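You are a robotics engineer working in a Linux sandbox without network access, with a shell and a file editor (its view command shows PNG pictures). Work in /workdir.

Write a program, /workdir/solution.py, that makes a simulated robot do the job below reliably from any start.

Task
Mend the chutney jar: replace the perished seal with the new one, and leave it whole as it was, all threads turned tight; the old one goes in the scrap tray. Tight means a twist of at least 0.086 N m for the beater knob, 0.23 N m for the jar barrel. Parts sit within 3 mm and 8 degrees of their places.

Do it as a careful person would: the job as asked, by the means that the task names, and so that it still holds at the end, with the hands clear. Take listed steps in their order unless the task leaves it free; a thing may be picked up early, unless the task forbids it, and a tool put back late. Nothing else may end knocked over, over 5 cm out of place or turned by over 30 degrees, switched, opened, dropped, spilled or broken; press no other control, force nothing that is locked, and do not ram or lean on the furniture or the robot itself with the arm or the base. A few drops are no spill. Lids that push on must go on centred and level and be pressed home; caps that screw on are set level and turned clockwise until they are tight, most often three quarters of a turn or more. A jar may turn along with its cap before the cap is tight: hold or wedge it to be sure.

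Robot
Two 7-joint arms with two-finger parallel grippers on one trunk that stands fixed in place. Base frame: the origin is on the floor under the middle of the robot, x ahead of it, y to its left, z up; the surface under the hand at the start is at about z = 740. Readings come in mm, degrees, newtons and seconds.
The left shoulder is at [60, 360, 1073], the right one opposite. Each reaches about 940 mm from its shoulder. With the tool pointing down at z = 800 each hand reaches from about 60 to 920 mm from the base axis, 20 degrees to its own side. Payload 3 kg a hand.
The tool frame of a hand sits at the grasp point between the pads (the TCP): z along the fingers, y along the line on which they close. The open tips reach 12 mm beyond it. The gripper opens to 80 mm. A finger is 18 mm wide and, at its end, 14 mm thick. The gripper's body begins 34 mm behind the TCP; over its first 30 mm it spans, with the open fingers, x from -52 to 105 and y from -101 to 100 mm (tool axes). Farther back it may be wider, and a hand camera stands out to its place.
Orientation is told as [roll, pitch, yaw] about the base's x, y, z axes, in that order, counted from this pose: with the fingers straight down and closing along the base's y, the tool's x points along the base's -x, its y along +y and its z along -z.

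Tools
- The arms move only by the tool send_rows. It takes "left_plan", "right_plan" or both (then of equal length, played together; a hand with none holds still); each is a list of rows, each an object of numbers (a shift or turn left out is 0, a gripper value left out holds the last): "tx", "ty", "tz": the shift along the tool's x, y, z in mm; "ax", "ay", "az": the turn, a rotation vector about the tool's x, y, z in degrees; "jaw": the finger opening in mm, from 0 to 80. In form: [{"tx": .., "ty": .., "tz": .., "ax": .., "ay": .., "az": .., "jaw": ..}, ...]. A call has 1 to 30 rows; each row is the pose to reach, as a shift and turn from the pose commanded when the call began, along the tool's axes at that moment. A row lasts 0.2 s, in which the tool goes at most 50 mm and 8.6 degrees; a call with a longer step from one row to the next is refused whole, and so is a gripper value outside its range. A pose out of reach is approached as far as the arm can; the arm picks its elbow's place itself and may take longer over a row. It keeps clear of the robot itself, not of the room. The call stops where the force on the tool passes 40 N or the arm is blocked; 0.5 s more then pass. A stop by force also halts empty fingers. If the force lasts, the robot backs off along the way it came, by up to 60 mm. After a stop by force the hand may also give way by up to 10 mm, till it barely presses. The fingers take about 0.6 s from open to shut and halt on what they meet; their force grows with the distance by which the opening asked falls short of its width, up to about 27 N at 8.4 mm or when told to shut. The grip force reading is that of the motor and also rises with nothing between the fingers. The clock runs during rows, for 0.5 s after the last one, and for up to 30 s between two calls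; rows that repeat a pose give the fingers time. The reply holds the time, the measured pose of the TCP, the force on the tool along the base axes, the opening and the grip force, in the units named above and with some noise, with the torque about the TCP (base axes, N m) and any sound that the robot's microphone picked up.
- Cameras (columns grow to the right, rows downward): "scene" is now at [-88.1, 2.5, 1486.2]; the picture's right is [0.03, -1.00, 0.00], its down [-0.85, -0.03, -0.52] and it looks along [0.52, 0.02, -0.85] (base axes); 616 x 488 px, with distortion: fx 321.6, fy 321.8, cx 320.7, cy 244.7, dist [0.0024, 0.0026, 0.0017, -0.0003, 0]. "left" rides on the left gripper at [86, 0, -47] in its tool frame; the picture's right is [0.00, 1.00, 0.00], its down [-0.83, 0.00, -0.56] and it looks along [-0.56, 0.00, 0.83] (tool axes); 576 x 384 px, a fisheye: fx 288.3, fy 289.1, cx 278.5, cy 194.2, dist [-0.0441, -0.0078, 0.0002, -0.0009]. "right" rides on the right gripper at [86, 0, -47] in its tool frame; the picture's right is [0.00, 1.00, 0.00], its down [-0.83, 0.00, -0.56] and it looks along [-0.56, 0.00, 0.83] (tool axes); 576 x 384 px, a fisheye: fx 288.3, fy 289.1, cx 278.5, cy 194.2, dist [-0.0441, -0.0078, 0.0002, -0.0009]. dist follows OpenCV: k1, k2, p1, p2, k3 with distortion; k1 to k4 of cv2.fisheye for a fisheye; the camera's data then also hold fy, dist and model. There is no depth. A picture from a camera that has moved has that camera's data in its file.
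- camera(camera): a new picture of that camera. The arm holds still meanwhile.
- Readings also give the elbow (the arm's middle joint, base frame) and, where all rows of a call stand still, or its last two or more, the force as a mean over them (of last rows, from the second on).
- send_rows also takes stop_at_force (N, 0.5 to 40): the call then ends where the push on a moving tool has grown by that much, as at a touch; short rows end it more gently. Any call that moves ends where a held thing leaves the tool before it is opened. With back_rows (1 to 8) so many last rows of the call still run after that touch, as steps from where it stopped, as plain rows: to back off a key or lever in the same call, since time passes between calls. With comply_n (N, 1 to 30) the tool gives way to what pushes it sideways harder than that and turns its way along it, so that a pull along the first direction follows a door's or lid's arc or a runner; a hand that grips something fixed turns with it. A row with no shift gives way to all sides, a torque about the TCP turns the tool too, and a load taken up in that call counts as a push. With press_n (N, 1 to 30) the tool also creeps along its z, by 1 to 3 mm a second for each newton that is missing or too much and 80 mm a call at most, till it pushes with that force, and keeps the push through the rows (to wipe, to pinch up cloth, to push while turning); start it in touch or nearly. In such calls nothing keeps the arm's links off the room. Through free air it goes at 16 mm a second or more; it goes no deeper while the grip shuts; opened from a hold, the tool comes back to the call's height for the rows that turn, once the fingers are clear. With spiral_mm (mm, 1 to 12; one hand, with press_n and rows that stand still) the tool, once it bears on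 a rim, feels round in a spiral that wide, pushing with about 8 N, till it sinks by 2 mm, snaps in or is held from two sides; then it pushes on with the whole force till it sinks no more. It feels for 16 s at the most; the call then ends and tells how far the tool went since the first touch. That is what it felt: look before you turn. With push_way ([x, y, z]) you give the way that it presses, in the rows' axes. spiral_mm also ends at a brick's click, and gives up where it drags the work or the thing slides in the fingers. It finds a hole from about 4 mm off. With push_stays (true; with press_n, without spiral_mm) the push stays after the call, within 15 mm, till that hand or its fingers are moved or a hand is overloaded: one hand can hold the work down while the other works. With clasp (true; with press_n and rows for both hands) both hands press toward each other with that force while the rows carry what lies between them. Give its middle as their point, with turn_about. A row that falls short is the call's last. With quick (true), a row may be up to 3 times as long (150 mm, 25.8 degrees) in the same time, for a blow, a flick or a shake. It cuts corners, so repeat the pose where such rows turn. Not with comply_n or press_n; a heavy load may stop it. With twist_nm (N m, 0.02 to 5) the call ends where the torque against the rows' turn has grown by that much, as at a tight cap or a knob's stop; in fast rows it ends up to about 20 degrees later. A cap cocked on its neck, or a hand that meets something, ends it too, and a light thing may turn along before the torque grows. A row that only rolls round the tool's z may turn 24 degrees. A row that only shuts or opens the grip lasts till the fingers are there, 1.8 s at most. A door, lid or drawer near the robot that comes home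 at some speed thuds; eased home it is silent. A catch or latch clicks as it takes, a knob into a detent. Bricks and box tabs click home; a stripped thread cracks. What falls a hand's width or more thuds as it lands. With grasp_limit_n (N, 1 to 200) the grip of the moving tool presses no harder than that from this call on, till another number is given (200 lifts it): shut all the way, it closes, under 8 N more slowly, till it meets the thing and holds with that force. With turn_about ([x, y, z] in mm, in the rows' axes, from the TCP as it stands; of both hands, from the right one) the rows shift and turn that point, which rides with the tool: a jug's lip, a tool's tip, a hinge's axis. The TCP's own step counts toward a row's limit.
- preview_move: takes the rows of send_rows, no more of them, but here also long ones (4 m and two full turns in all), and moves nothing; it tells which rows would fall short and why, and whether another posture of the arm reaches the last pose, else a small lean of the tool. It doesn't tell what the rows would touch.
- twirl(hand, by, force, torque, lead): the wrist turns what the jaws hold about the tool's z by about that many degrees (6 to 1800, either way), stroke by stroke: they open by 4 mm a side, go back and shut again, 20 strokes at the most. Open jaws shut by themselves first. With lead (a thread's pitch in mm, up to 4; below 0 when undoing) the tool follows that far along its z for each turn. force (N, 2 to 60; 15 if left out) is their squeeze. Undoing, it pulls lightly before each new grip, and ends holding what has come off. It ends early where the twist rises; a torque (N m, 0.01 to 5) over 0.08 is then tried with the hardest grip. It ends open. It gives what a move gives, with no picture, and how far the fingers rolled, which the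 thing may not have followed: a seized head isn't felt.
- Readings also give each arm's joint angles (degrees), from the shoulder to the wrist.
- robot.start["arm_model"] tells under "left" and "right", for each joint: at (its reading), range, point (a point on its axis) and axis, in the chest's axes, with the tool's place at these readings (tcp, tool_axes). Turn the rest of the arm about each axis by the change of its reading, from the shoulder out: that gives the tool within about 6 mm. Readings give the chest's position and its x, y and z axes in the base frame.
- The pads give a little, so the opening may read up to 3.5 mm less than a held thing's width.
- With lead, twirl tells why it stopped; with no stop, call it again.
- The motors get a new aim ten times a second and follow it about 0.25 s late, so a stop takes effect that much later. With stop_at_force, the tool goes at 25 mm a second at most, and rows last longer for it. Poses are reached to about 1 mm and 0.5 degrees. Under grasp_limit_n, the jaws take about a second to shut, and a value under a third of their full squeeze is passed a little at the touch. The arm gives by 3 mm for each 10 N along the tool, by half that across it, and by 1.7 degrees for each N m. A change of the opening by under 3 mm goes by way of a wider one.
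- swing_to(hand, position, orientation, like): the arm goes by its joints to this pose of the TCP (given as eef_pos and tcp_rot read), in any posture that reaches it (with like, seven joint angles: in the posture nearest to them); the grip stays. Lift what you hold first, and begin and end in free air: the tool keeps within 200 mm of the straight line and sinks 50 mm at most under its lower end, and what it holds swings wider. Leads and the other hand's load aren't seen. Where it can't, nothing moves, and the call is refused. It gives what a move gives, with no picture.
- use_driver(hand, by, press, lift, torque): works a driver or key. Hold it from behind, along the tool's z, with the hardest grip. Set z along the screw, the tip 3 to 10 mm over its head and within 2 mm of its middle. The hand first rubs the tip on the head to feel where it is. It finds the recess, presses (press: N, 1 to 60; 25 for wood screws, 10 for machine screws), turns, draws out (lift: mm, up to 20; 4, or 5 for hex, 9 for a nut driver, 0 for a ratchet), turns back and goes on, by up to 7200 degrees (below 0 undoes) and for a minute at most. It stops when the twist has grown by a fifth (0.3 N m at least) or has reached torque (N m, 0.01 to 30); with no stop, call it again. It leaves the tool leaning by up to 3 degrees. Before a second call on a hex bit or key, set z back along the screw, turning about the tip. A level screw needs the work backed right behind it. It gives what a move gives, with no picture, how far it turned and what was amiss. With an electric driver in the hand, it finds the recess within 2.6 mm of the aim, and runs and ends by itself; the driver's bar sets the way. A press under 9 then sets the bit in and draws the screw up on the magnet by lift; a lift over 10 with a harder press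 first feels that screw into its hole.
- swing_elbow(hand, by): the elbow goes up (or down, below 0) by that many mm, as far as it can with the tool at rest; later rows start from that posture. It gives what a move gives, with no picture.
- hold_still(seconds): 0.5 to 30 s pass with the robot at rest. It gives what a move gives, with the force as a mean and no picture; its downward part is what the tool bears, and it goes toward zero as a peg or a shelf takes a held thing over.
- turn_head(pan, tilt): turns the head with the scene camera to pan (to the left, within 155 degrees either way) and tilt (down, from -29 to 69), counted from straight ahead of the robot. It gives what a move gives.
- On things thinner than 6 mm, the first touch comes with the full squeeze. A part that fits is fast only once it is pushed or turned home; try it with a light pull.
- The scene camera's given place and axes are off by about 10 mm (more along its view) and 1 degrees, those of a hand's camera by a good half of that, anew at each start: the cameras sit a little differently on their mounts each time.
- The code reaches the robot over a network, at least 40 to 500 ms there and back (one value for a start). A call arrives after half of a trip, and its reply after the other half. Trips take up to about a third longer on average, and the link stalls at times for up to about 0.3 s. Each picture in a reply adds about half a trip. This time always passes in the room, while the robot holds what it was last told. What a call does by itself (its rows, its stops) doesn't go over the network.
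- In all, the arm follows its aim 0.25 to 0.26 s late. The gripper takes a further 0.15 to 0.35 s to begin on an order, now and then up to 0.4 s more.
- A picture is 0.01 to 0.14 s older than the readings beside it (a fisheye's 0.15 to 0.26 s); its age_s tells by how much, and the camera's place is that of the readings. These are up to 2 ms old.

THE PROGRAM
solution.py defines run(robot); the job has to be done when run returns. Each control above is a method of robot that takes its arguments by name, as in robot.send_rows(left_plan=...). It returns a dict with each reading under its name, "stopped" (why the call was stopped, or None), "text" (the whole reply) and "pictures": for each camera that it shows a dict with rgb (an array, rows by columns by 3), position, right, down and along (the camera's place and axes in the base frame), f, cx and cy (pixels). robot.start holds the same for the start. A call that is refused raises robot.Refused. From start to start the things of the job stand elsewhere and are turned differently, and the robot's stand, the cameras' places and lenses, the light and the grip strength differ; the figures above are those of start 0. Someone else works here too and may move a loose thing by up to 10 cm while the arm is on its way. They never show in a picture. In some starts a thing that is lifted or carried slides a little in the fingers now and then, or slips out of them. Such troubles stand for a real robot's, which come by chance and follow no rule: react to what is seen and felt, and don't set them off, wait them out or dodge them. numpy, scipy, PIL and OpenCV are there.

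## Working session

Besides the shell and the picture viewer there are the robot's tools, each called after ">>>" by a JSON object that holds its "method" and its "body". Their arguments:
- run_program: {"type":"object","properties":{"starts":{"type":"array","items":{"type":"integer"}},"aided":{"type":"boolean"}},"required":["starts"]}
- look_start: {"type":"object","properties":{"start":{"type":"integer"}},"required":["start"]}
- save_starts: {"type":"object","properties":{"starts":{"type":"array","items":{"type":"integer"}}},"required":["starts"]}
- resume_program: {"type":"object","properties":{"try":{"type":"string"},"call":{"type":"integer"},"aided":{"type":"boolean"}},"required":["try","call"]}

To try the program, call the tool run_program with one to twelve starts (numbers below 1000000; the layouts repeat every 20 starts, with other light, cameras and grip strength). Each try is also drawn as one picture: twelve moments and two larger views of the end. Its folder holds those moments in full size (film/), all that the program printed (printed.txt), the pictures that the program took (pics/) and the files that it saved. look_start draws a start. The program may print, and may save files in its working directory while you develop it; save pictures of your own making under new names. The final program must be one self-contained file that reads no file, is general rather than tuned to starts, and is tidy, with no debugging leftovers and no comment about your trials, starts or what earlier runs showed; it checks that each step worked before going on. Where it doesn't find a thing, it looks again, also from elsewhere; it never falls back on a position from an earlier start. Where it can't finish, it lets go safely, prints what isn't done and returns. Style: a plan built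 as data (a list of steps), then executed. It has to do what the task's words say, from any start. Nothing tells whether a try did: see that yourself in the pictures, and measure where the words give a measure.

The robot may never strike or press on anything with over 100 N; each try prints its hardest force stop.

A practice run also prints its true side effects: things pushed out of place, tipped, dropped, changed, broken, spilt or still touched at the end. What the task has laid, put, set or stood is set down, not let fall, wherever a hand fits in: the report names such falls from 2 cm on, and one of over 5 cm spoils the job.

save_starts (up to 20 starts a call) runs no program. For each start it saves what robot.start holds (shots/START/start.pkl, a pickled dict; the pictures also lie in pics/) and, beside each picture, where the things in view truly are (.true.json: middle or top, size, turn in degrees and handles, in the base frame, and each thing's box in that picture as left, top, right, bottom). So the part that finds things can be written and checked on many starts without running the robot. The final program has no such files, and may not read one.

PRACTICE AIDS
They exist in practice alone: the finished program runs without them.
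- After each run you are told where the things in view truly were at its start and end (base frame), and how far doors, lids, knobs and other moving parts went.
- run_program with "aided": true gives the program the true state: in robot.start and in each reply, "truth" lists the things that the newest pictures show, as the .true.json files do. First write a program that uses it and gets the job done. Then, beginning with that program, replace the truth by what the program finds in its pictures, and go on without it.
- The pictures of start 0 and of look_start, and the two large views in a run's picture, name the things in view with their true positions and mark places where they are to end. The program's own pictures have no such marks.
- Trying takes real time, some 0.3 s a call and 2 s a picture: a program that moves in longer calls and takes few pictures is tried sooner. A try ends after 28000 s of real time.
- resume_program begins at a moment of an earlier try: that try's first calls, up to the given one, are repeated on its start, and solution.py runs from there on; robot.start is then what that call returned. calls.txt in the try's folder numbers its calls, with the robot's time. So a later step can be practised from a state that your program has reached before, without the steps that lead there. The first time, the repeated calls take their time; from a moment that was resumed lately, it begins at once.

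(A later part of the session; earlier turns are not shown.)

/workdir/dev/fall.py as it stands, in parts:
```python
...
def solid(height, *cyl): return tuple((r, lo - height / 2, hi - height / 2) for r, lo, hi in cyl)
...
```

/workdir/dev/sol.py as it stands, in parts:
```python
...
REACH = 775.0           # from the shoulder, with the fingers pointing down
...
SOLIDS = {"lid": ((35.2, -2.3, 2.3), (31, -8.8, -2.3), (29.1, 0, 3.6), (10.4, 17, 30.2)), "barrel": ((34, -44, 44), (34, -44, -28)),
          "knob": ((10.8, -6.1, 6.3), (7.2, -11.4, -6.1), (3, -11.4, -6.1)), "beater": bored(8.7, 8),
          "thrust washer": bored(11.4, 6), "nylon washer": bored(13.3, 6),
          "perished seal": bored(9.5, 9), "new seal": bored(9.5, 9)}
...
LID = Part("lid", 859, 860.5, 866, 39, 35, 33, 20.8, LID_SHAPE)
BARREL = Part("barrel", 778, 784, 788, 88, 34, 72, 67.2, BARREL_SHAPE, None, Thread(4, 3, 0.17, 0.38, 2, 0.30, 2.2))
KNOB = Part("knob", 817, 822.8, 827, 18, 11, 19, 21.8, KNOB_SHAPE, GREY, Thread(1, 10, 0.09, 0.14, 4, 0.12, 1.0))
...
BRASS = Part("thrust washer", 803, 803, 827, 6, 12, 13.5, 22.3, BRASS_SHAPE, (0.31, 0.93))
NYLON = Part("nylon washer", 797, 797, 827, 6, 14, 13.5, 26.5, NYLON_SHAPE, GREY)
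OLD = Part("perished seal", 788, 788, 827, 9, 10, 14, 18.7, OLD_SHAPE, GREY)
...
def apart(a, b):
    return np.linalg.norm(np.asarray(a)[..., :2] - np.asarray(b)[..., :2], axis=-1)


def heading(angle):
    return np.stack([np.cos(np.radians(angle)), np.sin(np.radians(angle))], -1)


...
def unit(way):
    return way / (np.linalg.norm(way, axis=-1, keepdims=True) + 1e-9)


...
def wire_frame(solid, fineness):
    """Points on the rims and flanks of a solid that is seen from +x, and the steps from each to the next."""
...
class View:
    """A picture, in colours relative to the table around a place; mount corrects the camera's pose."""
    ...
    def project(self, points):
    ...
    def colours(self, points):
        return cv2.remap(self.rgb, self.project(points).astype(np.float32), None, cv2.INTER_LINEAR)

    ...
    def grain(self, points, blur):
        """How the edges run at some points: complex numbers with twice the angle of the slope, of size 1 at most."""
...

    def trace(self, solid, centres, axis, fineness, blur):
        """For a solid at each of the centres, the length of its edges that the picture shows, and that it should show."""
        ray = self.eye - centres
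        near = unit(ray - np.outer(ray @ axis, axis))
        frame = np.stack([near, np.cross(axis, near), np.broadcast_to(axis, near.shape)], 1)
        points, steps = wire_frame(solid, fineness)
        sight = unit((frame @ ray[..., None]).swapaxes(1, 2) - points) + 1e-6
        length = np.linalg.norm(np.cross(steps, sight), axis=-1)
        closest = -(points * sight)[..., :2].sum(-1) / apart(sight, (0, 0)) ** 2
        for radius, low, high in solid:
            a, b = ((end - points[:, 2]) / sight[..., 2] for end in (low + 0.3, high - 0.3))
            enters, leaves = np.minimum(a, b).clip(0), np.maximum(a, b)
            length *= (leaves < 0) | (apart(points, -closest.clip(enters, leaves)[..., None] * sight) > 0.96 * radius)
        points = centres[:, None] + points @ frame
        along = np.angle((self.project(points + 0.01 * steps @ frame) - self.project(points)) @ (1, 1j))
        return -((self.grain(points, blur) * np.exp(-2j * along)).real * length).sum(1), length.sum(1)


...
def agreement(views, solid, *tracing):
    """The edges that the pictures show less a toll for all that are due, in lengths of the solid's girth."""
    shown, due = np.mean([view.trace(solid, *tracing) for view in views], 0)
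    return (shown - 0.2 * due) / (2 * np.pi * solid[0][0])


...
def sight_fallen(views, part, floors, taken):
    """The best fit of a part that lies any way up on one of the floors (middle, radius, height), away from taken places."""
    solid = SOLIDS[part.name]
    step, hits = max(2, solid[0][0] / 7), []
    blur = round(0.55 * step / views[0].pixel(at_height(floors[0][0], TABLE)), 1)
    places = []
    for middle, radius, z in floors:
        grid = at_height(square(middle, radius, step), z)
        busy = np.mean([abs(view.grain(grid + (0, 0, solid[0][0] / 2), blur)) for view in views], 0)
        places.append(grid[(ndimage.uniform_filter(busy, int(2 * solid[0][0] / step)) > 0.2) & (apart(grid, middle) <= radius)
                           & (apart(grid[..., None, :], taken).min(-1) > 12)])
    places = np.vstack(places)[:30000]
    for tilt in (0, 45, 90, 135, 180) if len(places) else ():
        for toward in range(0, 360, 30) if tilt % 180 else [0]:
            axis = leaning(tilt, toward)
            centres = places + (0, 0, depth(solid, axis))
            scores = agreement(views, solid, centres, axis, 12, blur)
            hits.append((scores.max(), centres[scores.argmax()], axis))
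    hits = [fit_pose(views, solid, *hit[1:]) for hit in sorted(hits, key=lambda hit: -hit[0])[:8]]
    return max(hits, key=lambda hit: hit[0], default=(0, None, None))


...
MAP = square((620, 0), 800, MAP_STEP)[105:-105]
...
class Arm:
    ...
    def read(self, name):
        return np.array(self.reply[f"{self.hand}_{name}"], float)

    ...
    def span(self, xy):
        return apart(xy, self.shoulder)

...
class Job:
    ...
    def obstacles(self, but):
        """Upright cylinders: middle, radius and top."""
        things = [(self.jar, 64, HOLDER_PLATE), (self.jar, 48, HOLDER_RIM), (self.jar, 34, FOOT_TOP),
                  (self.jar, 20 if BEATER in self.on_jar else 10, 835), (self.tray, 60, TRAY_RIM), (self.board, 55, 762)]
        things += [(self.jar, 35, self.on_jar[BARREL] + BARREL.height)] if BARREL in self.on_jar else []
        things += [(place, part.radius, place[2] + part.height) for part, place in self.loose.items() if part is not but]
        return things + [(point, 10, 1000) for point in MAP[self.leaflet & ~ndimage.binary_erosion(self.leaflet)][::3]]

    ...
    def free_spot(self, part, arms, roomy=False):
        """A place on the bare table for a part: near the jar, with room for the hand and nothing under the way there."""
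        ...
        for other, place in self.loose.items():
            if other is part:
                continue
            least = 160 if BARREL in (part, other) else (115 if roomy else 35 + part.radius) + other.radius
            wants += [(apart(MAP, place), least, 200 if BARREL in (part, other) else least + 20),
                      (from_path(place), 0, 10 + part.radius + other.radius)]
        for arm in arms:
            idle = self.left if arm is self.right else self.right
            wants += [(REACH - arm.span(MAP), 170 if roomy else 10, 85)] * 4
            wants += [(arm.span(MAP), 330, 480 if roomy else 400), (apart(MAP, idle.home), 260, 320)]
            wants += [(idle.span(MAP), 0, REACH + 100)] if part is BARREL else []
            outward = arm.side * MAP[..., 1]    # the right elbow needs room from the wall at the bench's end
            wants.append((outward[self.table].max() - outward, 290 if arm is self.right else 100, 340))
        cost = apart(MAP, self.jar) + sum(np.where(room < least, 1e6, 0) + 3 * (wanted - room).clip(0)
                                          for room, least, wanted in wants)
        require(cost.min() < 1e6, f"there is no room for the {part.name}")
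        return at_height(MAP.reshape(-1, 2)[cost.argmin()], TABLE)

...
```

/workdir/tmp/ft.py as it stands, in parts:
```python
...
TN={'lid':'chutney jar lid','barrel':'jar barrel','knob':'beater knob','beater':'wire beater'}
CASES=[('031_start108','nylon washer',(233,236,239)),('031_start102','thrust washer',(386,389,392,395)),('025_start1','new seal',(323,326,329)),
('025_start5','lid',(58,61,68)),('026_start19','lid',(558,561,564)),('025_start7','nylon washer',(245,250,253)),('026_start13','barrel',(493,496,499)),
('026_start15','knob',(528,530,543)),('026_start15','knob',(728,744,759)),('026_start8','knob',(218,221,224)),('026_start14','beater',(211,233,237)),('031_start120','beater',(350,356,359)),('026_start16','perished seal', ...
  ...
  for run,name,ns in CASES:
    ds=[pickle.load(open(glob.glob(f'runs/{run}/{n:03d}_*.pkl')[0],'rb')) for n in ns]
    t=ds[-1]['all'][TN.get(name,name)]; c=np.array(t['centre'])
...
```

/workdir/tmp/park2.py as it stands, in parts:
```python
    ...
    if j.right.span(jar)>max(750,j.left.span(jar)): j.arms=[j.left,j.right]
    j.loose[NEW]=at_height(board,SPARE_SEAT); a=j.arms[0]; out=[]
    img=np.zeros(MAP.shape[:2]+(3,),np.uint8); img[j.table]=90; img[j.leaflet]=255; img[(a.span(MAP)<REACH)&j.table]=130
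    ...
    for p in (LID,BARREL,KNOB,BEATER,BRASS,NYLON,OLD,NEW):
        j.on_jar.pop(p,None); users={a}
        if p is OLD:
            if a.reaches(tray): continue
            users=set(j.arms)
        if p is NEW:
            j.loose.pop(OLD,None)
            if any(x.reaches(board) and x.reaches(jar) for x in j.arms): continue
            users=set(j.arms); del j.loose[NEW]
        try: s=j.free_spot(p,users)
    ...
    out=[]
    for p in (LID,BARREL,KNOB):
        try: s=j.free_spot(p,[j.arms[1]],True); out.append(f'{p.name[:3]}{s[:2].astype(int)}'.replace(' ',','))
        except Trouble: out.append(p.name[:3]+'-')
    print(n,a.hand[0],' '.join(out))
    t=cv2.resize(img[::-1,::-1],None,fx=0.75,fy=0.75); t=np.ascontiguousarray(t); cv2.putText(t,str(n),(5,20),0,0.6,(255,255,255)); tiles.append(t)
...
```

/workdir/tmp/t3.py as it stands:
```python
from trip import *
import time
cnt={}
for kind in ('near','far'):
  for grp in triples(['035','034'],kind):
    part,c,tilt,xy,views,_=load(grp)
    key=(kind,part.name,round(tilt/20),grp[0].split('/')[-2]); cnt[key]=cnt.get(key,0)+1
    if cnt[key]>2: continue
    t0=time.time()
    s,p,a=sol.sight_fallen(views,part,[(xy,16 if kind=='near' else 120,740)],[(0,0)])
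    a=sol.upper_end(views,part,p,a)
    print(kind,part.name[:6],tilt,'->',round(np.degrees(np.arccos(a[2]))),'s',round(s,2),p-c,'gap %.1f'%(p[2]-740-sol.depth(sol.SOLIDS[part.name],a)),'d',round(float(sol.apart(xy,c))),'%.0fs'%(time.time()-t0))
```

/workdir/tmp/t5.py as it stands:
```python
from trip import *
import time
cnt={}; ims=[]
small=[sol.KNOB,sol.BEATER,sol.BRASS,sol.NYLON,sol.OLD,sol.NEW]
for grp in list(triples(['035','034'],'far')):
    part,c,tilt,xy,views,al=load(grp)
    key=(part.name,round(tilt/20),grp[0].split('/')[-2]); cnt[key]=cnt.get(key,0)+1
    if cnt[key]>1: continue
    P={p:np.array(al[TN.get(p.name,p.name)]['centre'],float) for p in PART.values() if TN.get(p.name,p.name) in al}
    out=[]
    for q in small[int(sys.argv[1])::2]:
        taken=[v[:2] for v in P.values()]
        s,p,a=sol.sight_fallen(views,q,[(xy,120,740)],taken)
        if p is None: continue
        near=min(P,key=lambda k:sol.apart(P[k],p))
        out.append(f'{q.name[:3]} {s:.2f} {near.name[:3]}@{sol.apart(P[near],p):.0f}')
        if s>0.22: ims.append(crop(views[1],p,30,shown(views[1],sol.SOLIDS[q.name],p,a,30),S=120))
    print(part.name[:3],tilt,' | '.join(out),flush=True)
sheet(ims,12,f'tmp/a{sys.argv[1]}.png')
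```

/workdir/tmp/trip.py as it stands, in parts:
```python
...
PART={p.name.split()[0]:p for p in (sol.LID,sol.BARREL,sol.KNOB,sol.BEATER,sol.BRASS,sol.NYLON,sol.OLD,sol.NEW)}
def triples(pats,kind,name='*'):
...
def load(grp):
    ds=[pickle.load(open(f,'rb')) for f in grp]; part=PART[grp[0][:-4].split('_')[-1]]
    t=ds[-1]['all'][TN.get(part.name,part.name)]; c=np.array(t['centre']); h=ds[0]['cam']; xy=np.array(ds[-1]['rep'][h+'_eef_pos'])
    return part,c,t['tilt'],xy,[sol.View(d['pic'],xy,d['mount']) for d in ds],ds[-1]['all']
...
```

View /workdir/tmp/a.png

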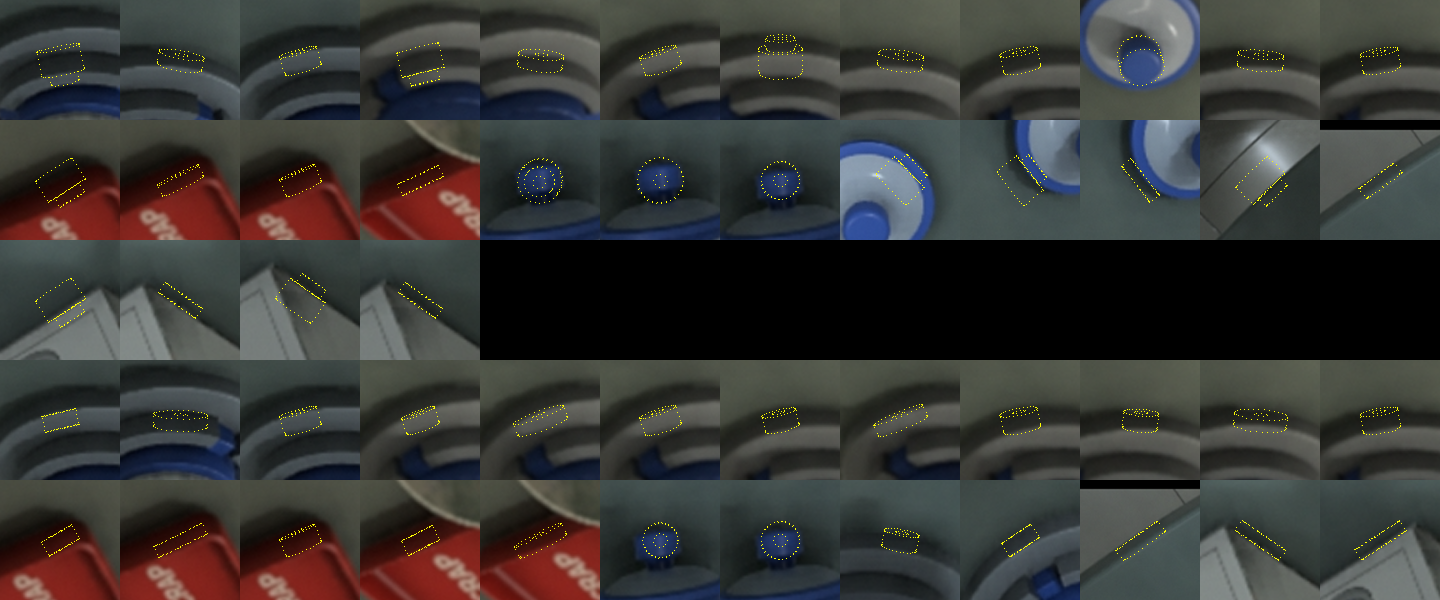

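```bash
cd /workdir && cat > tmp/t6.py <<'E'
from trip import *
from ft import CASES
from sol import *
def feats(V,solid,c,axis):
    centres=c[None]; ray=V.eye-centres; near=unit(ray-np.outer(ray@axis,axis))
    frame=np.stack([near,np.cross(axis,near),np.broadcast_to(axis,near.shape)],1)
    points,steps=wire_frame(solid,32); sight=unit((frame@ray[...,None]).swapaxes(1,2)-points)+1e-6
    length=np.linalg.norm(np.cross(steps,sight),axis=-1); closest=-(points*sight)[...,:2].sum(-1)/apart(sight,(0,0))**2
    for radius,low,high in solid:
        a,b=((end-points[:,2])/sight[...,2] for end in (low+0.3,high-0.3)); e,l=np.minimum(a,b).clip(0),np.maximum(a,b)
        length*=(l<0)|(apart(points,-closest.clip(e,l)[...,None]*sight)>0.96*radius)
    points=centres[:,None]+points@frame
    along=np.angle((V.project(points+0.01*steps@frame)-V.project(points))@(1,1j)); z=np.exp(-2j*along)
    w=-(V.grain(points,0.8)*z).real*length; g=2*np.pi*solid[0][0]
    ring=6.2*heading(np.arange(0,360,15))@np.linalg.svd([axis])[2][1:]
    r,gg,b=np.median(np.log((V.colours((c+ring)[None])[0]+0.06)/1.06),0)
    return w.sum()/g,abs((w*z).sum())/g,length.sum()/g,abs((length*z).sum())/g,r-gg,gg-b,(r+gg+b)/3
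def show(tag,views,q,s,p,a):
    F=np.array([feats(V,SOLIDS[q.name],p,a) for V in views]); m=F.mean(0)
    print(tag,q.name[:3],'t%3.0f s%.2f'%(np.degrees(np.arccos(a[2])),s),'shown %.2f an %.2f due %.2f an %.2f'%tuple(m[:4]),'iso %.2f/%.2f'%(m[0]-m[1],(m[0]-m[1])/(m[2]-m[3])),'col %.2f %.2f %.2f'%tuple(m[4:]),flush=True)
if sys.argv[1]=='T':
  for run,name,ns in CASES:
    ds=[pickle.load(open(glob.glob(f'runs/{run}/{n:03d}_*.pkl')[0],'rb')) for n in ns]; q=PART[name.split()[0]]
    t=ds[-1]['all'][TN.get(name,name)]; c=np.array(t['centre'],float); views=[View(d['pic'],c,d['mount']) for d in ds]
    s,p,a=sight_fallen(views,q,[(c[:2],16,740)],[(0,0)]); show(f"T{t['tilt']:4d} e{apart(p,c):2.0f}",views[-3:],q,s,p,a)
  cnt={}
  for grp in list(triples(['035','034'],'far'))+list(triples(['035','034'],'near')):
    q,c,tilt,xy,views,al=load(grp); key=(q.name,round(tilt/20),'far' in grp[0]); cnt[key]=cnt.get(key,0)+1
    if cnt[key]>1 or q is LID: continue
    s,p,a=sight_fallen(views,q,[(c[:2],16,740)],[(0,0)]); show(f"T{tilt:4d} e{apart(p,c):2.0f}",views,q,s,p,a)
else:
  cnt={}
  for i,grp in enumerate(list(triples(['035','034'],'far'))):
    part,c,tilt,xy,views,al=load(grp)
    key=(part.name,round(tilt/20),grp[0].split('/')[-2]); cnt[key]=cnt.get(key,0)+1
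    if cnt[key]>1 or len(cnt) not in (1,2,3,5,12,14): continue
    taken=[np.array(al[TN.get(p.name,p.name)]['centre'],float)[:2] for p in PART.values() if TN.get(p.name,p.name) in al]
    for q in (KNOB,BRASS,OLD):
        s,p,a=sight_fallen(views,q,[(xy,120,740)],taken); show('F',views,q,s,p,a)
E
(python3 tmp/t6.py T > tmp/o0.txt 2>&1 &) ; python3 tmp/t6.py F > tmp/o1.txt 2>&1; sleep 5; cat tmp/o0.txt tmp/o1.txt
```

```text
T  90 e 1 nyl t 90 s0.50 shown 0.78 an 0.52 due 1.40 an 0.66 iso 0.26/0.35 col 0.05 0.04 -0.16
T  90 e 0 thr t 89 s0.46 shown 0.80 an 0.22 due 1.54 an 0.47 iso 0.58/0.54 col 0.27 1.05 -0.89
T  90 e 0 new t 91 s0.49 shown 0.82 an 0.27 due 1.66 an 0.49 iso 0.55/0.47 col 0.84 0.65 -0.36
T 132 e 9 lid t132 s0.73 shown 1.22 an 0.16 due 2.42 an 0.31 iso 1.06/0.50 col -0.34 -0.67 -0.37
T 132 e 8 lid t132 s0.65 shown 1.09 an 0.30 due 2.22 an 0.42 iso 0.79/0.44 col -0.32 -0.65 0.04
T  53 e 1 nyl t 49 s0.87 shown 1.22 an 0.04 due 1.73 an 0.07 iso 1.18/0.71 col 0.10 0.01 0.66
T  90 e 1 bar t 89 s0.52 shown 1.06 an 0.37 due 2.70 an 0.49 iso 0.69/0.31 col 0.08 0.01 0.52
T  86 e 1 kno t 41 s0.03 shown 0.33 an 0.03 due 1.54 an 0.05 iso 0.31/0.21 col 0.01 0.02 -0.60
T 180 e 8 kno t 21 s0.08 shown 0.41 an 0.14 due 1.63 an 0.20 iso 0.27/0.19 col 0.02 0.00 -1.43
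T  86 e 2 kno t104 s0.77 shown 1.34 an 0.11 due 2.88 an 0.10 iso 1.24/0.44 col 0.04 -0.03 -1.18
T 180 e 0 bea t178 s0.55 shown 0.93 an 0.12 due 1.90 an 0.09 iso 0.81/0.45 col 0.08 0.01 0.28
T 158 e 6 bea t159 s0.41 shown 0.78 an 0.11 due 1.87 an 0.17 iso 0.67/0.40 col 0.05 0.00 0.16
T 180 e 1 per t177 s0.62 shown 1.01 an 0.12 due 1.91 an 0.04 iso 0.88/0.47 col 0.25 0.07 -0.59
T 180 e 1 kno t178 s0.80 shown 1.39 an 0.15 due 2.93 an 0.16 iso 1.23/0.45 col 0.01 -0.06 -1.10
T  90 e 1 bar t 90 s0.51 shown 1.00 an 0.12 due 2.47 an 0.33 iso 0.88/0.41 col 0.06 -0.00 -0.22
T   0 e 1 bar t178 s0.60 shown 1.14 an 0.24 due 2.71 an 0.35 iso 0.90/0.38 col -0.12 -0.22 -1.91
T 180 e 1 bar t178 s0.69 shown 1.24 an 0.25 due 2.77 an 0.32 iso 0.99/0.40 col -0.14 -0.14 -1.16
T  86 e 3 kno t 85 s0.71 shown 1.16 an 0.60 due 2.29 an 0.98 iso 0.56/0.43 col 0.04 -0.04 -0.94
T   0 e 1 kno t171 s0.61 shown 1.20 an 0.12 due 2.95 an 0.09 iso 1.08/0.38 col 0.02 -0.05 -0.75
T   0 e 0 bea t175 s0.48 shown 0.87 an 0.17 due 1.93 an 0.08 iso 0.70/0.38 col 0.07 -0.02 0.38
T  90 e 0 nyl t 89 s0.50 shown 0.78 an 0.45 due 1.39 an 0.67 iso 0.33/0.46 col 0.09 0.02 0.33
T   0 e 1 nyl t175 s0.90 shown 1.26 an 0.01 due 1.79 an 0.02 iso 1.25/0.70 col 0.10 0.00 0.62
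T  90 e 1 per t 90 s0.52 shown 0.84 an 0.33 due 1.60 an 0.59 iso 0.51/0.50 col 0.24 0.08 -0.59
T 180 e 1 per t  1 s0.69 shown 1.07 an 0.15 due 1.94 an 0.06 iso 0.92/0.49 col 0.24 0.07 -0.51
T 180 e 1 kno t179 s0.74 shown 1.33 an 0.19 due 2.95 an 0.09 iso 1.14/0.40 col 0.02 -0.07 -1.06
T  90 e 1 bar t 89 s0.64 shown 1.20 an 0.43 due 2.81 an 0.46 iso 0.77/0.33 col 0.08 0.02 0.23
T   0 e 1 bar t179 s0.64 shown 1.17 an 0.28 due 2.63 an 0.47 iso 0.89/0.41 col -0.23 -0.44 -1.43
T 180 e 1 bar t180 s0.65 shown 1.19 an 0.28 due 2.67 an 0.43 iso 0.91/0.40 col -0.06 -0.05 -0.48
T  86 e 2 kno t 91 s0.66 shown 1.12 an 0.53 due 2.31 an 0.91 iso 0.60/0.43 col 0.02 -0.06 -0.90
T   0 e 1 kno t175 s0.58 shown 1.16 an 0.06 due 2.94 an 0.07 iso 1.10/0.38 col 0.04 -0.08 -0.77
T   0 e 1 bea t176 s0.57 shown 0.96 an 0.05 due 1.96 an 0.03 iso 0.91/0.47 col 0.09 -0.02 0.51
T  90 e 0 nyl t 90 s0.38 shown 0.66 an 0.43 due 1.38 an 0.69 iso 0.23/0.33 col 0.08 0.03 -0.04
T   0 e 1 nyl t  3 s0.81 shown 1.16 an 0.02 due 1.77 an 0.02 iso 1.14/0.65 col 0.10 0.02 0.43
T  90 e 0 per t 91 s0.59 shown 0.91 an 0.31 due 1.63 an 0.54 iso 0.60/0.55 col 0.24 0.09 -0.77
T 180 e 0 per t179 s0.73 shown 1.11 an 0.14 due 1.93 an 0.03 iso 0.97/0.51 col 0.24 0.09 -0.68
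F kno t131 s0.33 shown 0.77 an 1.10 due 2.18 an 1.04 iso -0.33/-0.29 col 0.01 -0.05 -0.78
F thr t122 s0.28 shown 0.57 an 0.66 due 1.46 an 1.03 iso -0.09/-0.21 col 0.01 -0.04 -0.69
F per t125 s0.33 shown 0.64 an 0.82 due 1.57 an 0.87 iso -0.18/-0.25 col 0.04 -0.08 0.02
F kno t137 s0.36 shown 0.84 an 1.02 due 2.37 an 1.05 iso -0.18/-0.14 col 0.01 -0.04 -0.68
F thr t119 s0.37 shown 0.67 an 0.78 due 1.50 an 1.07 iso -0.11/-0.25 col 0.02 -0.06 -0.58
F per t123 s0.35 shown 0.67 an 0.85 due 1.63 an 0.91 iso -0.18/-0.24 col 0.03 -0.07 0.14
F kno t 60 s0.38 shown 0.88 an 1.21 due 2.54 an 1.33 iso -0.32/-0.27 col 0.04 -0.07 0.15
F thr t 57 s0.34 shown 0.64 an 0.73 due 1.50 an 1.07 iso -0.09/-0.21 col 0.02 -0.03 -0.70
F per t123 s0.30 shown 0.62 an 0.82 due 1.61 an 0.91 iso -0.20/-0.29 col -0.01 0.01 -0.87
F kno t133 s0.24 shown 0.76 an 1.17 due 2.58 an 1.28 iso -0.41/-0.32 col 0.46 0.11 -1.29
F thr t132 s0.33 shown 0.63 an 0.75 due 1.52 an 1.05 iso -0.12/-0.25 col 1.19 0.14 -0.99
F per t131 s0.23 shown 0.55 an 0.73 due 1.64 an 0.91 iso -0.17/-0.24 col 1.15 0.14 -1.19
F kno t 89 s0.26 shown 0.74 an 1.00 due 2.38 an 1.20 iso -0.27/-0.23 col -0.03 -0.06 -0.33
F thr t 92 s0.24 shown 0.57 an 0.68 due 1.62 an 1.04 iso -0.12/-0.20 col -0.05 -0.08 -0.52
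F per t 88 s0.20 shown 0.51 an 0.54 due 1.58 an 0.66 iso -0.03/-0.03 col 0.13 0.01 0.56
F kno t 48 s0.11 shown 0.53 an 0.61 due 2.08 an 0.79 iso -0.09/-0.07 col 0.08 0.04 -0.43
F thr t 78 s0.29 shown 0.61 an 0.58 due 1.61 an 0.96 iso 0.04/0.05 col 0.05 0.01 -0.45
F per t101 s0.18 shown 0.51 an 0.51 due 1.67 an 0.77 iso 0.00/0.00 col 0.02 0.01 -0.41
```

```bash
cd /workdir && python3 - <<'E'
s=open('dev/sol.py').read()
old=s[s.index('    def trace(self, solid'):s.index('        ray = self.eye - centres\n')]
s=s.replace(old,'''    def trace(self, solid, centres, axis, fineness, blur):
        """For a solid at each of the centres, three lengths of its edges: in view, shown, and shown to run one way."""
''')
s=s.replace('''        along = np.angle((self.project(points + 0.01 * steps @ frame) - self.project(points)) @ (1, 1j))
        return -((self.grain(points, blur) * np.exp(-2j * along)).real * length).sum(1), length.sum(1)
''','''        way = np.exp(-2j * np.angle((self.project(points + 0.01 * steps @ frame) - self.project(points)) @ (1, 1j)))
        shown = -(self.grain(points, blur) * way).real * length
        return length.sum(1), shown.sum(1), abs((shown * way).sum(1))
''')
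s=s.replace('''    """The edges that the pictures show less a toll for all that are due, in lengths of the solid's girth."""
    shown, due = np.mean([view.trace(solid, *tracing) for view in views], 0)
    return (shown - 0.2 * due) / (2 * np.pi * solid[0][0])
''','''    """How much of a solid's edges the pictures show, in girths.  Parallel lines alone, as along a rim, do not count."""
    due, shown, one_way = np.mean([view.trace(solid, *tracing) for view in views], 0)
    return (shown - 0.2 * due - 1.5 * (one_way - 0.7 * shown).clip(0)) / (2 * np.pi * solid[0][0])
''')
s=s.replace('''    return max(hits, key=lambda hit: hit[0], default=(0, None, None))
''','''    return max((hit for hit in hits if apart(taken, hit[1]).min() > 12), key=lambda hit: hit[0], default=(0, None, None))
''')
open('dev/sol.py','w').write(s)
E
rm -f tmp/a0.png tmp/a1.png; python3 tmp/t5.py 0 > tmp/o0.txt 2>&1 & cd /workdir; python3 tmp/t5.py 1 > tmp/o1.txt 2>&1; wait; paste tmp/o0.txt tmp/o1.txt | head -18 | cut -c1-170
```

```text
kno 180 kno -0.12 kno@15 | thr -0.03 kno@13 | per -0.10 kno@12	kno 180 bea -0.13 bea@54 | nyl 0.10 bea@42 | new -0.10 kno@12
lid 180 kno 0.11 lid@131 | thr 0.02 lid@131 | per 0.16 bar@46	lid 180 bea 0.01 bar@39 | nyl 0.07 lid@19 | new 0.16 bar@46
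lid 132 kno 0.02 lid@16 | thr -0.02 lid@16 | per -0.03 lid@18	lid 132 bea -0.03 lid@19 | nyl 0.05 lid@28 | new -0.03 lid@18
lid 0 kno 0.01 lid@17 | thr 0.01 lid@21 | per 0.02 lid@21	lid 0 bea 0.02 lid@137 | nyl 0.01 lid@17 | new 0.02 lid@21
bar 90 kno -0.05 bar@43 | thr -0.01 bar@45 | per -0.02 bar@44	bar 90 bea -0.00 bar@45 | nyl -0.00 bar@44 | new -0.02 bar@44
bar 0 kno 0.15 bar@21 | thr 0.09 bar@30 | per 0.06 bar@24	bar 0 bea 0.03 bar@27 | nyl 0.02 bar@29 | new 0.06 bar@24
lid 132 	lid 132 nyl 0.07 lid@181
lid 0 kno 0.05 lid@17 | thr 0.05 lid@17 | per 0.12 lid@12	lid 0 bea -0.01 lid@20 | nyl 0.06 lid@18 | new 0.12 lid@12
bar 90 kno -0.02 bar@40 | thr 0.05 bar@38 | per 0.06 bar@39	bar 90 bea 0.07 bar@40 | nyl 0.02 bar@36 | new 0.06 bar@39
bar 180 kno -0.11 bar@87 | thr -0.04 bar@122 | per -0.09 bar@42	bar 180 bea -0.09 bar@44 | nyl -0.04 bar@122 | new -0.09 bar@42
bar 0 kno 0.03 bar@22 | thr 0.03 bar@45 | per 0.01 bar@24	bar 0 bea 0.08 bar@25 | nyl 0.02 bar@45 | new 0.01 bar@24
kno 86 kno 0.03 lid@23 | thr -0.03 lid@24 | per -0.04 lid@23	kno 86 bea 0.13 kno@100 | nyl 0.04 lid@13 | new -0.04 lid@23
kno 0 kno 0.08 kno@74 | thr 0.09 kno@76 | per 0.13 kno@72	kno 0 bea 0.10 kno@74 | nyl 0.05 kno@79 | new 0.13 kno@72
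bea 0 kno -0.03 bea@19 | thr 0.02 bea@16 | per 0.00 bea@13	bea 0 bea 0.06 bea@19 | nyl 0.03 bea@21 | new 0.00 bea@13
nyl 90 kno 0.01 bar@39 | thr 0.11 nyl@102 | per 0.10 nyl@100	nyl 90 bea 0.04 nyl@99 | nyl 0.05 bar@52 | new 0.10 nyl@100
nyl 0 kno -0.05 nyl@129 | thr 0.03 nyl@124 | per 0.12 nyl@126	nyl 0 bea 0.13 nyl@125 | nyl 0.10 nyl@127 | new 0.12 nyl@126
per 90 kno -0.09 bar@51 | thr -0.05 bar@54 | per -0.07 bar@52	per 90 bea -0.08 bar@52 | nyl -0.00 bar@52 | new -0.07 bar@52
per 180 kno -0.02 per@124 | thr 0.01 per@120 | per 0.12 per@122	per 180 bea 0.15 per@121 | nyl 0.10 per@124 | new 0.12 per@122
```

```bash
cd /workdir && sed -i 's/if cnt\[key\]>2/if cnt[key]>1/' tmp/t3.py && python3 tmp/t3.py | cut -c1-70 | awk '{printf "%s%s", $0, (NR%2? "   || ":"\n")}'
```

```text
near knob 180 -> 179 s 0.74 [ 0.6 -0.9 -2. ] gap 0.4 d 1 2s   || near lid 180 -> 178 s 0.74 [ 0.1  0.2 10.1] gap -1.4 d 0 2s
near lid 132 -> 132 s 0.47 [5.1 6.  6.4] gap -1.5 d 7 2s   || near lid 0 -> 0 s 1.11 [ -0.5  -0.6 -11. ] gap -1.0 d 1 2s
near barrel 90 -> 89 s 0.64 [-0.1 -0.7  0.3] gap -0.5 d 1 2s   || near barrel 0 -> 1 s 0.66 [-0.7 -0.5  0.2] gap -0.4 d 1 2s
near lid 132 -> 132 s 0.58 [ 7.7 -4.2  6.4] gap -1.5 d 9 2s   || near lid 0 -> 1 s 1.22 [  1.1   0.4 -11. ] gap -1.1 d 1 2s
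near barrel 90 -> 90 s 0.5 [0.2 0.1 1.4] gap 1.1 d 1 2s   || near barrel 180 -> 179 s 0.64 [-0.   0.3  0.5] gap -0.0 d 4 2s
near barrel 0 -> 1 s 0.69 [0.  0.5 0.9] gap 0.1 d 0 2s   || near knob 86 -> 91 s 0.66 [ 1.8 -0.8 -0.9] gap -0.8 d 3 2s
near knob 0 -> 6 s 0.57 [ 0.9 -0.2 -0.1] gap -3.2 d 1 2s   || near beater 0 -> 4 s 0.57 [ 0.6  0.3 -2.1] gap -0.7 d 1 2s
near nylon  90 -> 90 s 0.38 [-0.  -0.3  0.5] gap 0.2 d 1 2s   || near nylon  0 -> 3 s 0.81 [0.8 0.3 0.2] gap -0.4 d 2 2s
near perish 90 -> 89 s 0.59 [ 0.3  0.2 -0.4] gap 0.0 d 1 2s   || near perish 180 -> 0 s 0.73 [ 0.3  0.3 -0. ] gap -0.6 d 0 2s
far knob 180 -> 178 s 0.8 [ 0.  -0.8 -2.5] gap -0.1 d 65 5s   || far lid 180 -> 178 s 0.74 [ 0.   0.2 10.1] gap -1.4 d 26 6s
far lid 132 -> 131 s 0.53 [5.  5.7 6.6] gap -1.5 d 34 5s   || far lid 0 -> 0 s 1.08 [ -0.5  -0.3 -11. ] gap -0.9 d 29 6s
far barrel 90 -> 90 s 0.51 [ 0.1 -1.4  0.3] gap -0.0 d 104 4s   || far barrel 0 -> 2 s 0.6 [ 0.7 -1.4  0.1] gap -1.1 d 8 5s
far lid 132 -> 89 s -0.13 [-161.2  108.8   19.3] gap 4.1 d 121 5s   || far lid 0 -> 0 s 1.22 [  0.9   0.5 -11. ] gap -0.9 d 2 5s
far barrel 90 -> 91 s 0.59 [0.4 0.2 1. ] gap 0.5 d 40 4s   || far barrel 180 -> 178 s 0.66 [ 2.2  1.6 -0.4] gap -1.5 d 29 5s
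far barrel 0 -> 3 s 0.56 [ 2.2  0.3 -0. ] gap -1.5 d 3 5s   || far knob 86 -> 79 s 0.35 [ 0.6 -0.1 -0.7] gap -1.5 d 55 10s
far knob 0 -> 9 s 0.61 [ 0.5 -0.4 -1. ] gap -4.4 d 0 9s   || far beater 0 -> 7 s 0.49 [ 0.1  0.  -1.9] gap -1.0 d 54 7s
far nylon  90 -> 89 s 0.5 [-0.2  0.4  1. ] gap 0.6 d 40 3s   || far nylon  0 -> 5 s 0.9 [0.9 0.4 0.6] gap -0.4 d 7 3s
far perish 90 -> 90 s 0.52 [ 0.4  0.3 -0.4] gap 0.0 d 17 2s   || far perish 180 -> 1 s 0.69 [ 0.4  0.4 -0.3] gap -1.0 d 4 3s
```

```bash
cd /workdir && cat ik.py | head -60; ./lt 035 17 150 | grep -v "120 score" | tail -32
```

```text
import numpy as np,pickle
from scipy.spatial.transform import Rotation as Rot
from scipy.optimize import least_squares
st=pickle.load(open('shots/0/start.pkl','rb'))
def fk(h,q):
    m=st['arm_model'][h]; R=np.eye(3); t=np.zeros(3); pts=[]
    for a,p,u,v in zip(m['at'],m['point'],m['axis'],q):
        p=np.array(p); pts.append(R@p+t)
        Q=Rot.from_rotvec(np.array(u)/np.linalg.norm(u)*np.radians(v-a)).as_matrix()
        t=t+R@(p-Q@p); R=R@Q
    c=np.array([0,0,1073.])
    return R@np.array(m['tcp'])+t+c, R@np.array(m['tool_axes']).T, np.array(pts)+c
def side(phi,al,up):
    phi,al=np.radians([phi,al])
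    z=np.array([np.cos(phi)*np.cos(al),np.sin(phi)*np.cos(al),-np.sin(al)])
    y=np.array([-np.sin(phi),np.cos(phi),0])*(-1 if up else 1)
    return np.column_stack([np.cross(y,z),y,z])
def ik(h,p,R,q0):
    rg=np.array(st['arm_model'][h]['range']); mid=rg.mean(1); half=(rg[:,1]-rg[:,0])/2
    def f(q):
        a,B,pts=fk(h,q)
        return np.r_[a-p,Rot.from_matrix(B@R.T).as_rotvec(degrees=True)*3,((q-mid)/half)**3*2,max(0,1050-pts[3][2])*0.02]
    r=least_squares(f,np.clip(q0,rg[:,0]+1,rg[:,1]-1),bounds=(rg[:,0],rg[:,1]))
    a,B,pts=fk(h,r.x)
    return r.x,np.linalg.norm(r.fun[:6]),np.min(half-abs(r.x-mid)),pts
if __name__=='__main__':
    np.set_printoptions(suppress=True,precision=0,linewidth=200)
    h='right'
    for up in (0,1):
      for phi in (60,75,90,105):
        for J in [(412,97),(465,-62),(762,-71),(701,121),(600,0)]:
            R=side(phi,12,up); p=np.array([*J,810 if up else 850])-R[:,2]*10
            best=None
            for q0 in ([0,30,0,110,-90,60,0],[0,30,0,110,90,60,0],[0,30,0,110,-90,60,-150],[0,30,0,110,90,60,-150],[0,30,0,110,-90,60,100],[0,30,0,110,90,60,100]):
                r=ik(h,p,R,np.array(q0,float))
                if r[1]<1 and (best is None or r[2]>best[2]): best=r
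            print(up,phi,J,None if best is None else (best[0],round(best[2]),best[3][3],best[3][5],best[3][6]))
  lid 16 score 0.84 [577.67 -27.94 738.8 ] tilt 173 toward 127 true [577. -26. 759.] 0
  lid 16 score 0.80 [551.37 -61.1 741.84] tilt 165 toward 57 true [550. -60. 759.] 0
259 r {stop_: 5} [562.5,-55.4,776.8] r [0.2,49.1,32.1] F [0.1,1.4,-0.1] w 79.9 0.0 e [343,-206,1125] STOP row 28 the arm was blocked (hand on somethin
>>> row 28 (right hand): the arm was blocked (hand on something outside); the commanded pose is now the measured one
262 r [587.2,-39.7,784.5] r [0.2,48.6,32.0] F [-0.5,0.6,-0.4] w 79.9 0.1 e [337,-189,1039]
  lid 16 score 0.80 [551.36 -61.19 742.8 ] tilt 163 toward 61 true [550. -60. 759.] 0
286 r {stop_: 5} [560.8,-55.1,777.6] r [-0.2,48.9,32.2] F [0.3,0.5,-0.4] w 79.9 0.1 e [350,-227,1121] STOP row 28 the arm was blocked (hand on somethi
>>> row 28 (right hand): the arm was blocked (hand on something outside); the commanded pose is now the measured one
289 r [589.6,-39.3,790.7] r [0.1,48.0,32.2] F [-0.8,-0.3,0.1] w 79.9 0.0 e [338,-193,1039]
 TOPPLED barrel
  barrel 16 score 0.64 [ 513.87 -288.68 774.22] tilt 89 toward 9 true [ 514. -288. 774.] 90
  barrel 16 score 0.67 [ 561.66 -293.63 774.7 ] tilt 89 toward 9 true [ 562. -293. 774.] 90
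  barrel 16 score 0.67 [ 551.69 -289.48 784.02] tilt 179 toward -121 true [ 552. -289. 784.] 0
  barrel 16 score 0.65 [ 513.36 -292.1 774.51] tilt 89 toward 9 true [ 514. -291. 774.] 90
  barrel 16 score 0.66 [ 559.59 -285.52 774.58] tilt 89 toward 9 true [ 560. -285. 774.] 90
  barrel 16 score 0.61 [ 554.46 -288.13 784.27] tilt 179 toward 87 true [ 555. -288. 784.] 0
  barrel 16 score 0.64 [ 603.77 -285.88 774.74] tilt 90 toward -170 true [ 604. -285. 774.] 90
  barrel 16 score 0.64 [ 560.7 -292.88 774.97] tilt 90 toward -172 true [ 561. -292. 774.] 90
>>> the barrel cannot be set upright
  barrel 16 score 0.65 [ 559.41 -288.86 784.49] tilt 179 toward 130 true [ 559. -289. 784.] 0
  barrel 16 score 0.66 [ 516.05 -293.75 774.56] tilt 89 toward 8 true [ 517. -293. 774.] 90
  barrel 16 score 0.63 [ 560.04 -286.94 774.71] tilt 90 toward -171 true [ 560. -286. 774.] 90
700 r {stop_: 5} [556.1,-287.6,784.5] r [0.2,-30.0,8.5] F [0.8,-0.1,-0.6] w 80.1 0.1 e [284,-257,1287] STOP row 4 
>>> row 4 (right hand): the force on the tool changed by as much as was asked; the commanded pose now lies on the row's line, as far along as the tool
  barrel 16 score 0.62 [ 560.35 -288.81 774.3 ] tilt 90 toward -172 true [ 560. -288. 774.] 90
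728 r {stop_: 5} [555.6,-289.5,784.5] r [0.2,-29.9,8.3] F [0.0,0.1,-0.4] w 80.1 0.1 e [286,-306,1302] STOP row 4 
>>> row 4 (right hand): the force on the tool changed by as much as was asked; the commanded pose now lies on the row's line, as far along as the tool
>>> there is no room for the knob
>>> there is no room for the beater
>>> there is no room for the thrust washer
>>> there is no room for the nylon washer
>>> there is no room for the perished seal
```

```bash
cd /workdir && python3 - <<'E'
s=open('dev/sol.py').read()
s=s.replace('''            wants += [(REACH - arm.span(MAP), 170 if roomy else 10, 85)] * 4
            wants += [(arm.span(MAP), 330, 480 if roomy else 400), (apart(MAP, idle.home), 260, 320)]
''','''            wants += [(REACH - arm.span(MAP), 165 if roomy else 10, 85)] * 4
            wants += [(arm.span(MAP), 500 if roomy else 330, 530 if roomy else 400), (apart(MAP, idle.home), 260, 320)]
            beyond = MAP + 160 * unit(MAP - arm.shoulder)   # where the wrist is when the hand leans outward
            wants += [(apart(beyond, middle) - radius, 105, 0) for middle, radius, top in self.obstacles(part) if roomy and top > 810]
''')
open('dev/sol.py','w').write(s)
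s=open('tmp/park2.py').read()
s=s.replace('''        j.on_jar.pop(p,None); users={a}
''','''        j.on_jar.pop(p,None); users={a}
        if p in (LID,BARREL,NYLON):
            res=[]
            for t in j.arms[::-1]:
                try: s=j.free_spot(p,[t],True); res.append(f'{t.hand[0]}{s[:2].astype(int)}'.replace(' ',',').replace(',,',',')); 
                except Trouble: res.append('-')
            OUT.append(p.name[:3]+':'+'/'.join(res))
''').replace("a=j.arms[0]; out=[]","a=j.arms[0]; out=[]; OUT=[]")
i=s.index("    out=[]\n    for p in (LID,BARREL,KNOB)"); k=s.index("    print(n,a.hand[0]")
s=s[:i]+"    out=OUT\n"+s[k:]
open('tmp/park3.py','w').write(s)
E
python3 tmp/park3.py
```

```text
0 r lid:l[596,76]/r[,584,-256] bar:l[548,480]/r[,664,-312] nyl:l[548,480]/-
1 r lid:l[476,,8]/- bar:l[616,588]/- nyl:l[612,588]/-
2 r lid:l[560,152]/r[556,-8] bar:l[572,352]/r[,576,-360] nyl:l[540,192]/-
3 r lid:l[544,120]/r[,560,-412] bar:l[576,372]/r[,560,-412] nyl:l[588,332]/-
4 r lid:l[628,144]/r[,576,-332] bar:l[584,452]/r[,576,-332] nyl:l[564,204]/-
5 r lid:l[572,516]/r[492,68] bar:l[572,516]/- nyl:l[568,512]/-
6 r lid:l[560,136]/r[,576,-224] bar:l[588,404]/r[,596,-404] nyl:l[604,396]/-
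7 l lid:r[,552,-108]/l[564,20] bar:r[,572,-248]/l[584,492] nyl:r[,548,-160]/l[592,652]
8 r lid:l[460,-52]/r[,524,-104] bar:l[548,592]/r[,624,-132] nyl:l[540,584]/-
9 r lid:l[544,500]/- bar:l[544,500]/r[,520,-148] nyl:l[544,500]/-
10 r lid:l[540,200]/r[,536,-152] bar:l[536,528]/- nyl:l[544,492]/-
11 r lid:l[556,156]/r[,572,-224] bar:l[584,300]/r[,564,-424] nyl:l[572,288]/-
12 l lid:r[,576,-236]/l[560,440] bar:r[,660,-260]/l[572,496] nyl:r[,576,-236]/-
13 r lid:l[576,40]/- bar:l[504,596]/- nyl:l[560,184]/-
14 r lid:l[400,-28]/r[424,72] bar:l[636,544]/r[,668,-380] nyl:l[624,540]/-
15 r lid:l[644,440]/- bar:l[660,440]/- nyl:l[644,440]/-
16 r lid:l[416,-68]/r[448,80] bar:l[624,496]/r[412,-4] nyl:l[612,492]/r[396,148]
17 l lid:r[,528,-108]/l[544,-8] bar:r[,552,-260]/l[528,544] nyl:r[500,-92]/l[488,-72]
18 r lid:l[564,140]/- bar:l[580,468]/- nyl:l[584,424]/-
19 r lid:l[648,520]/- bar:l[648,520]/- nyl:l[632,512]/-
```

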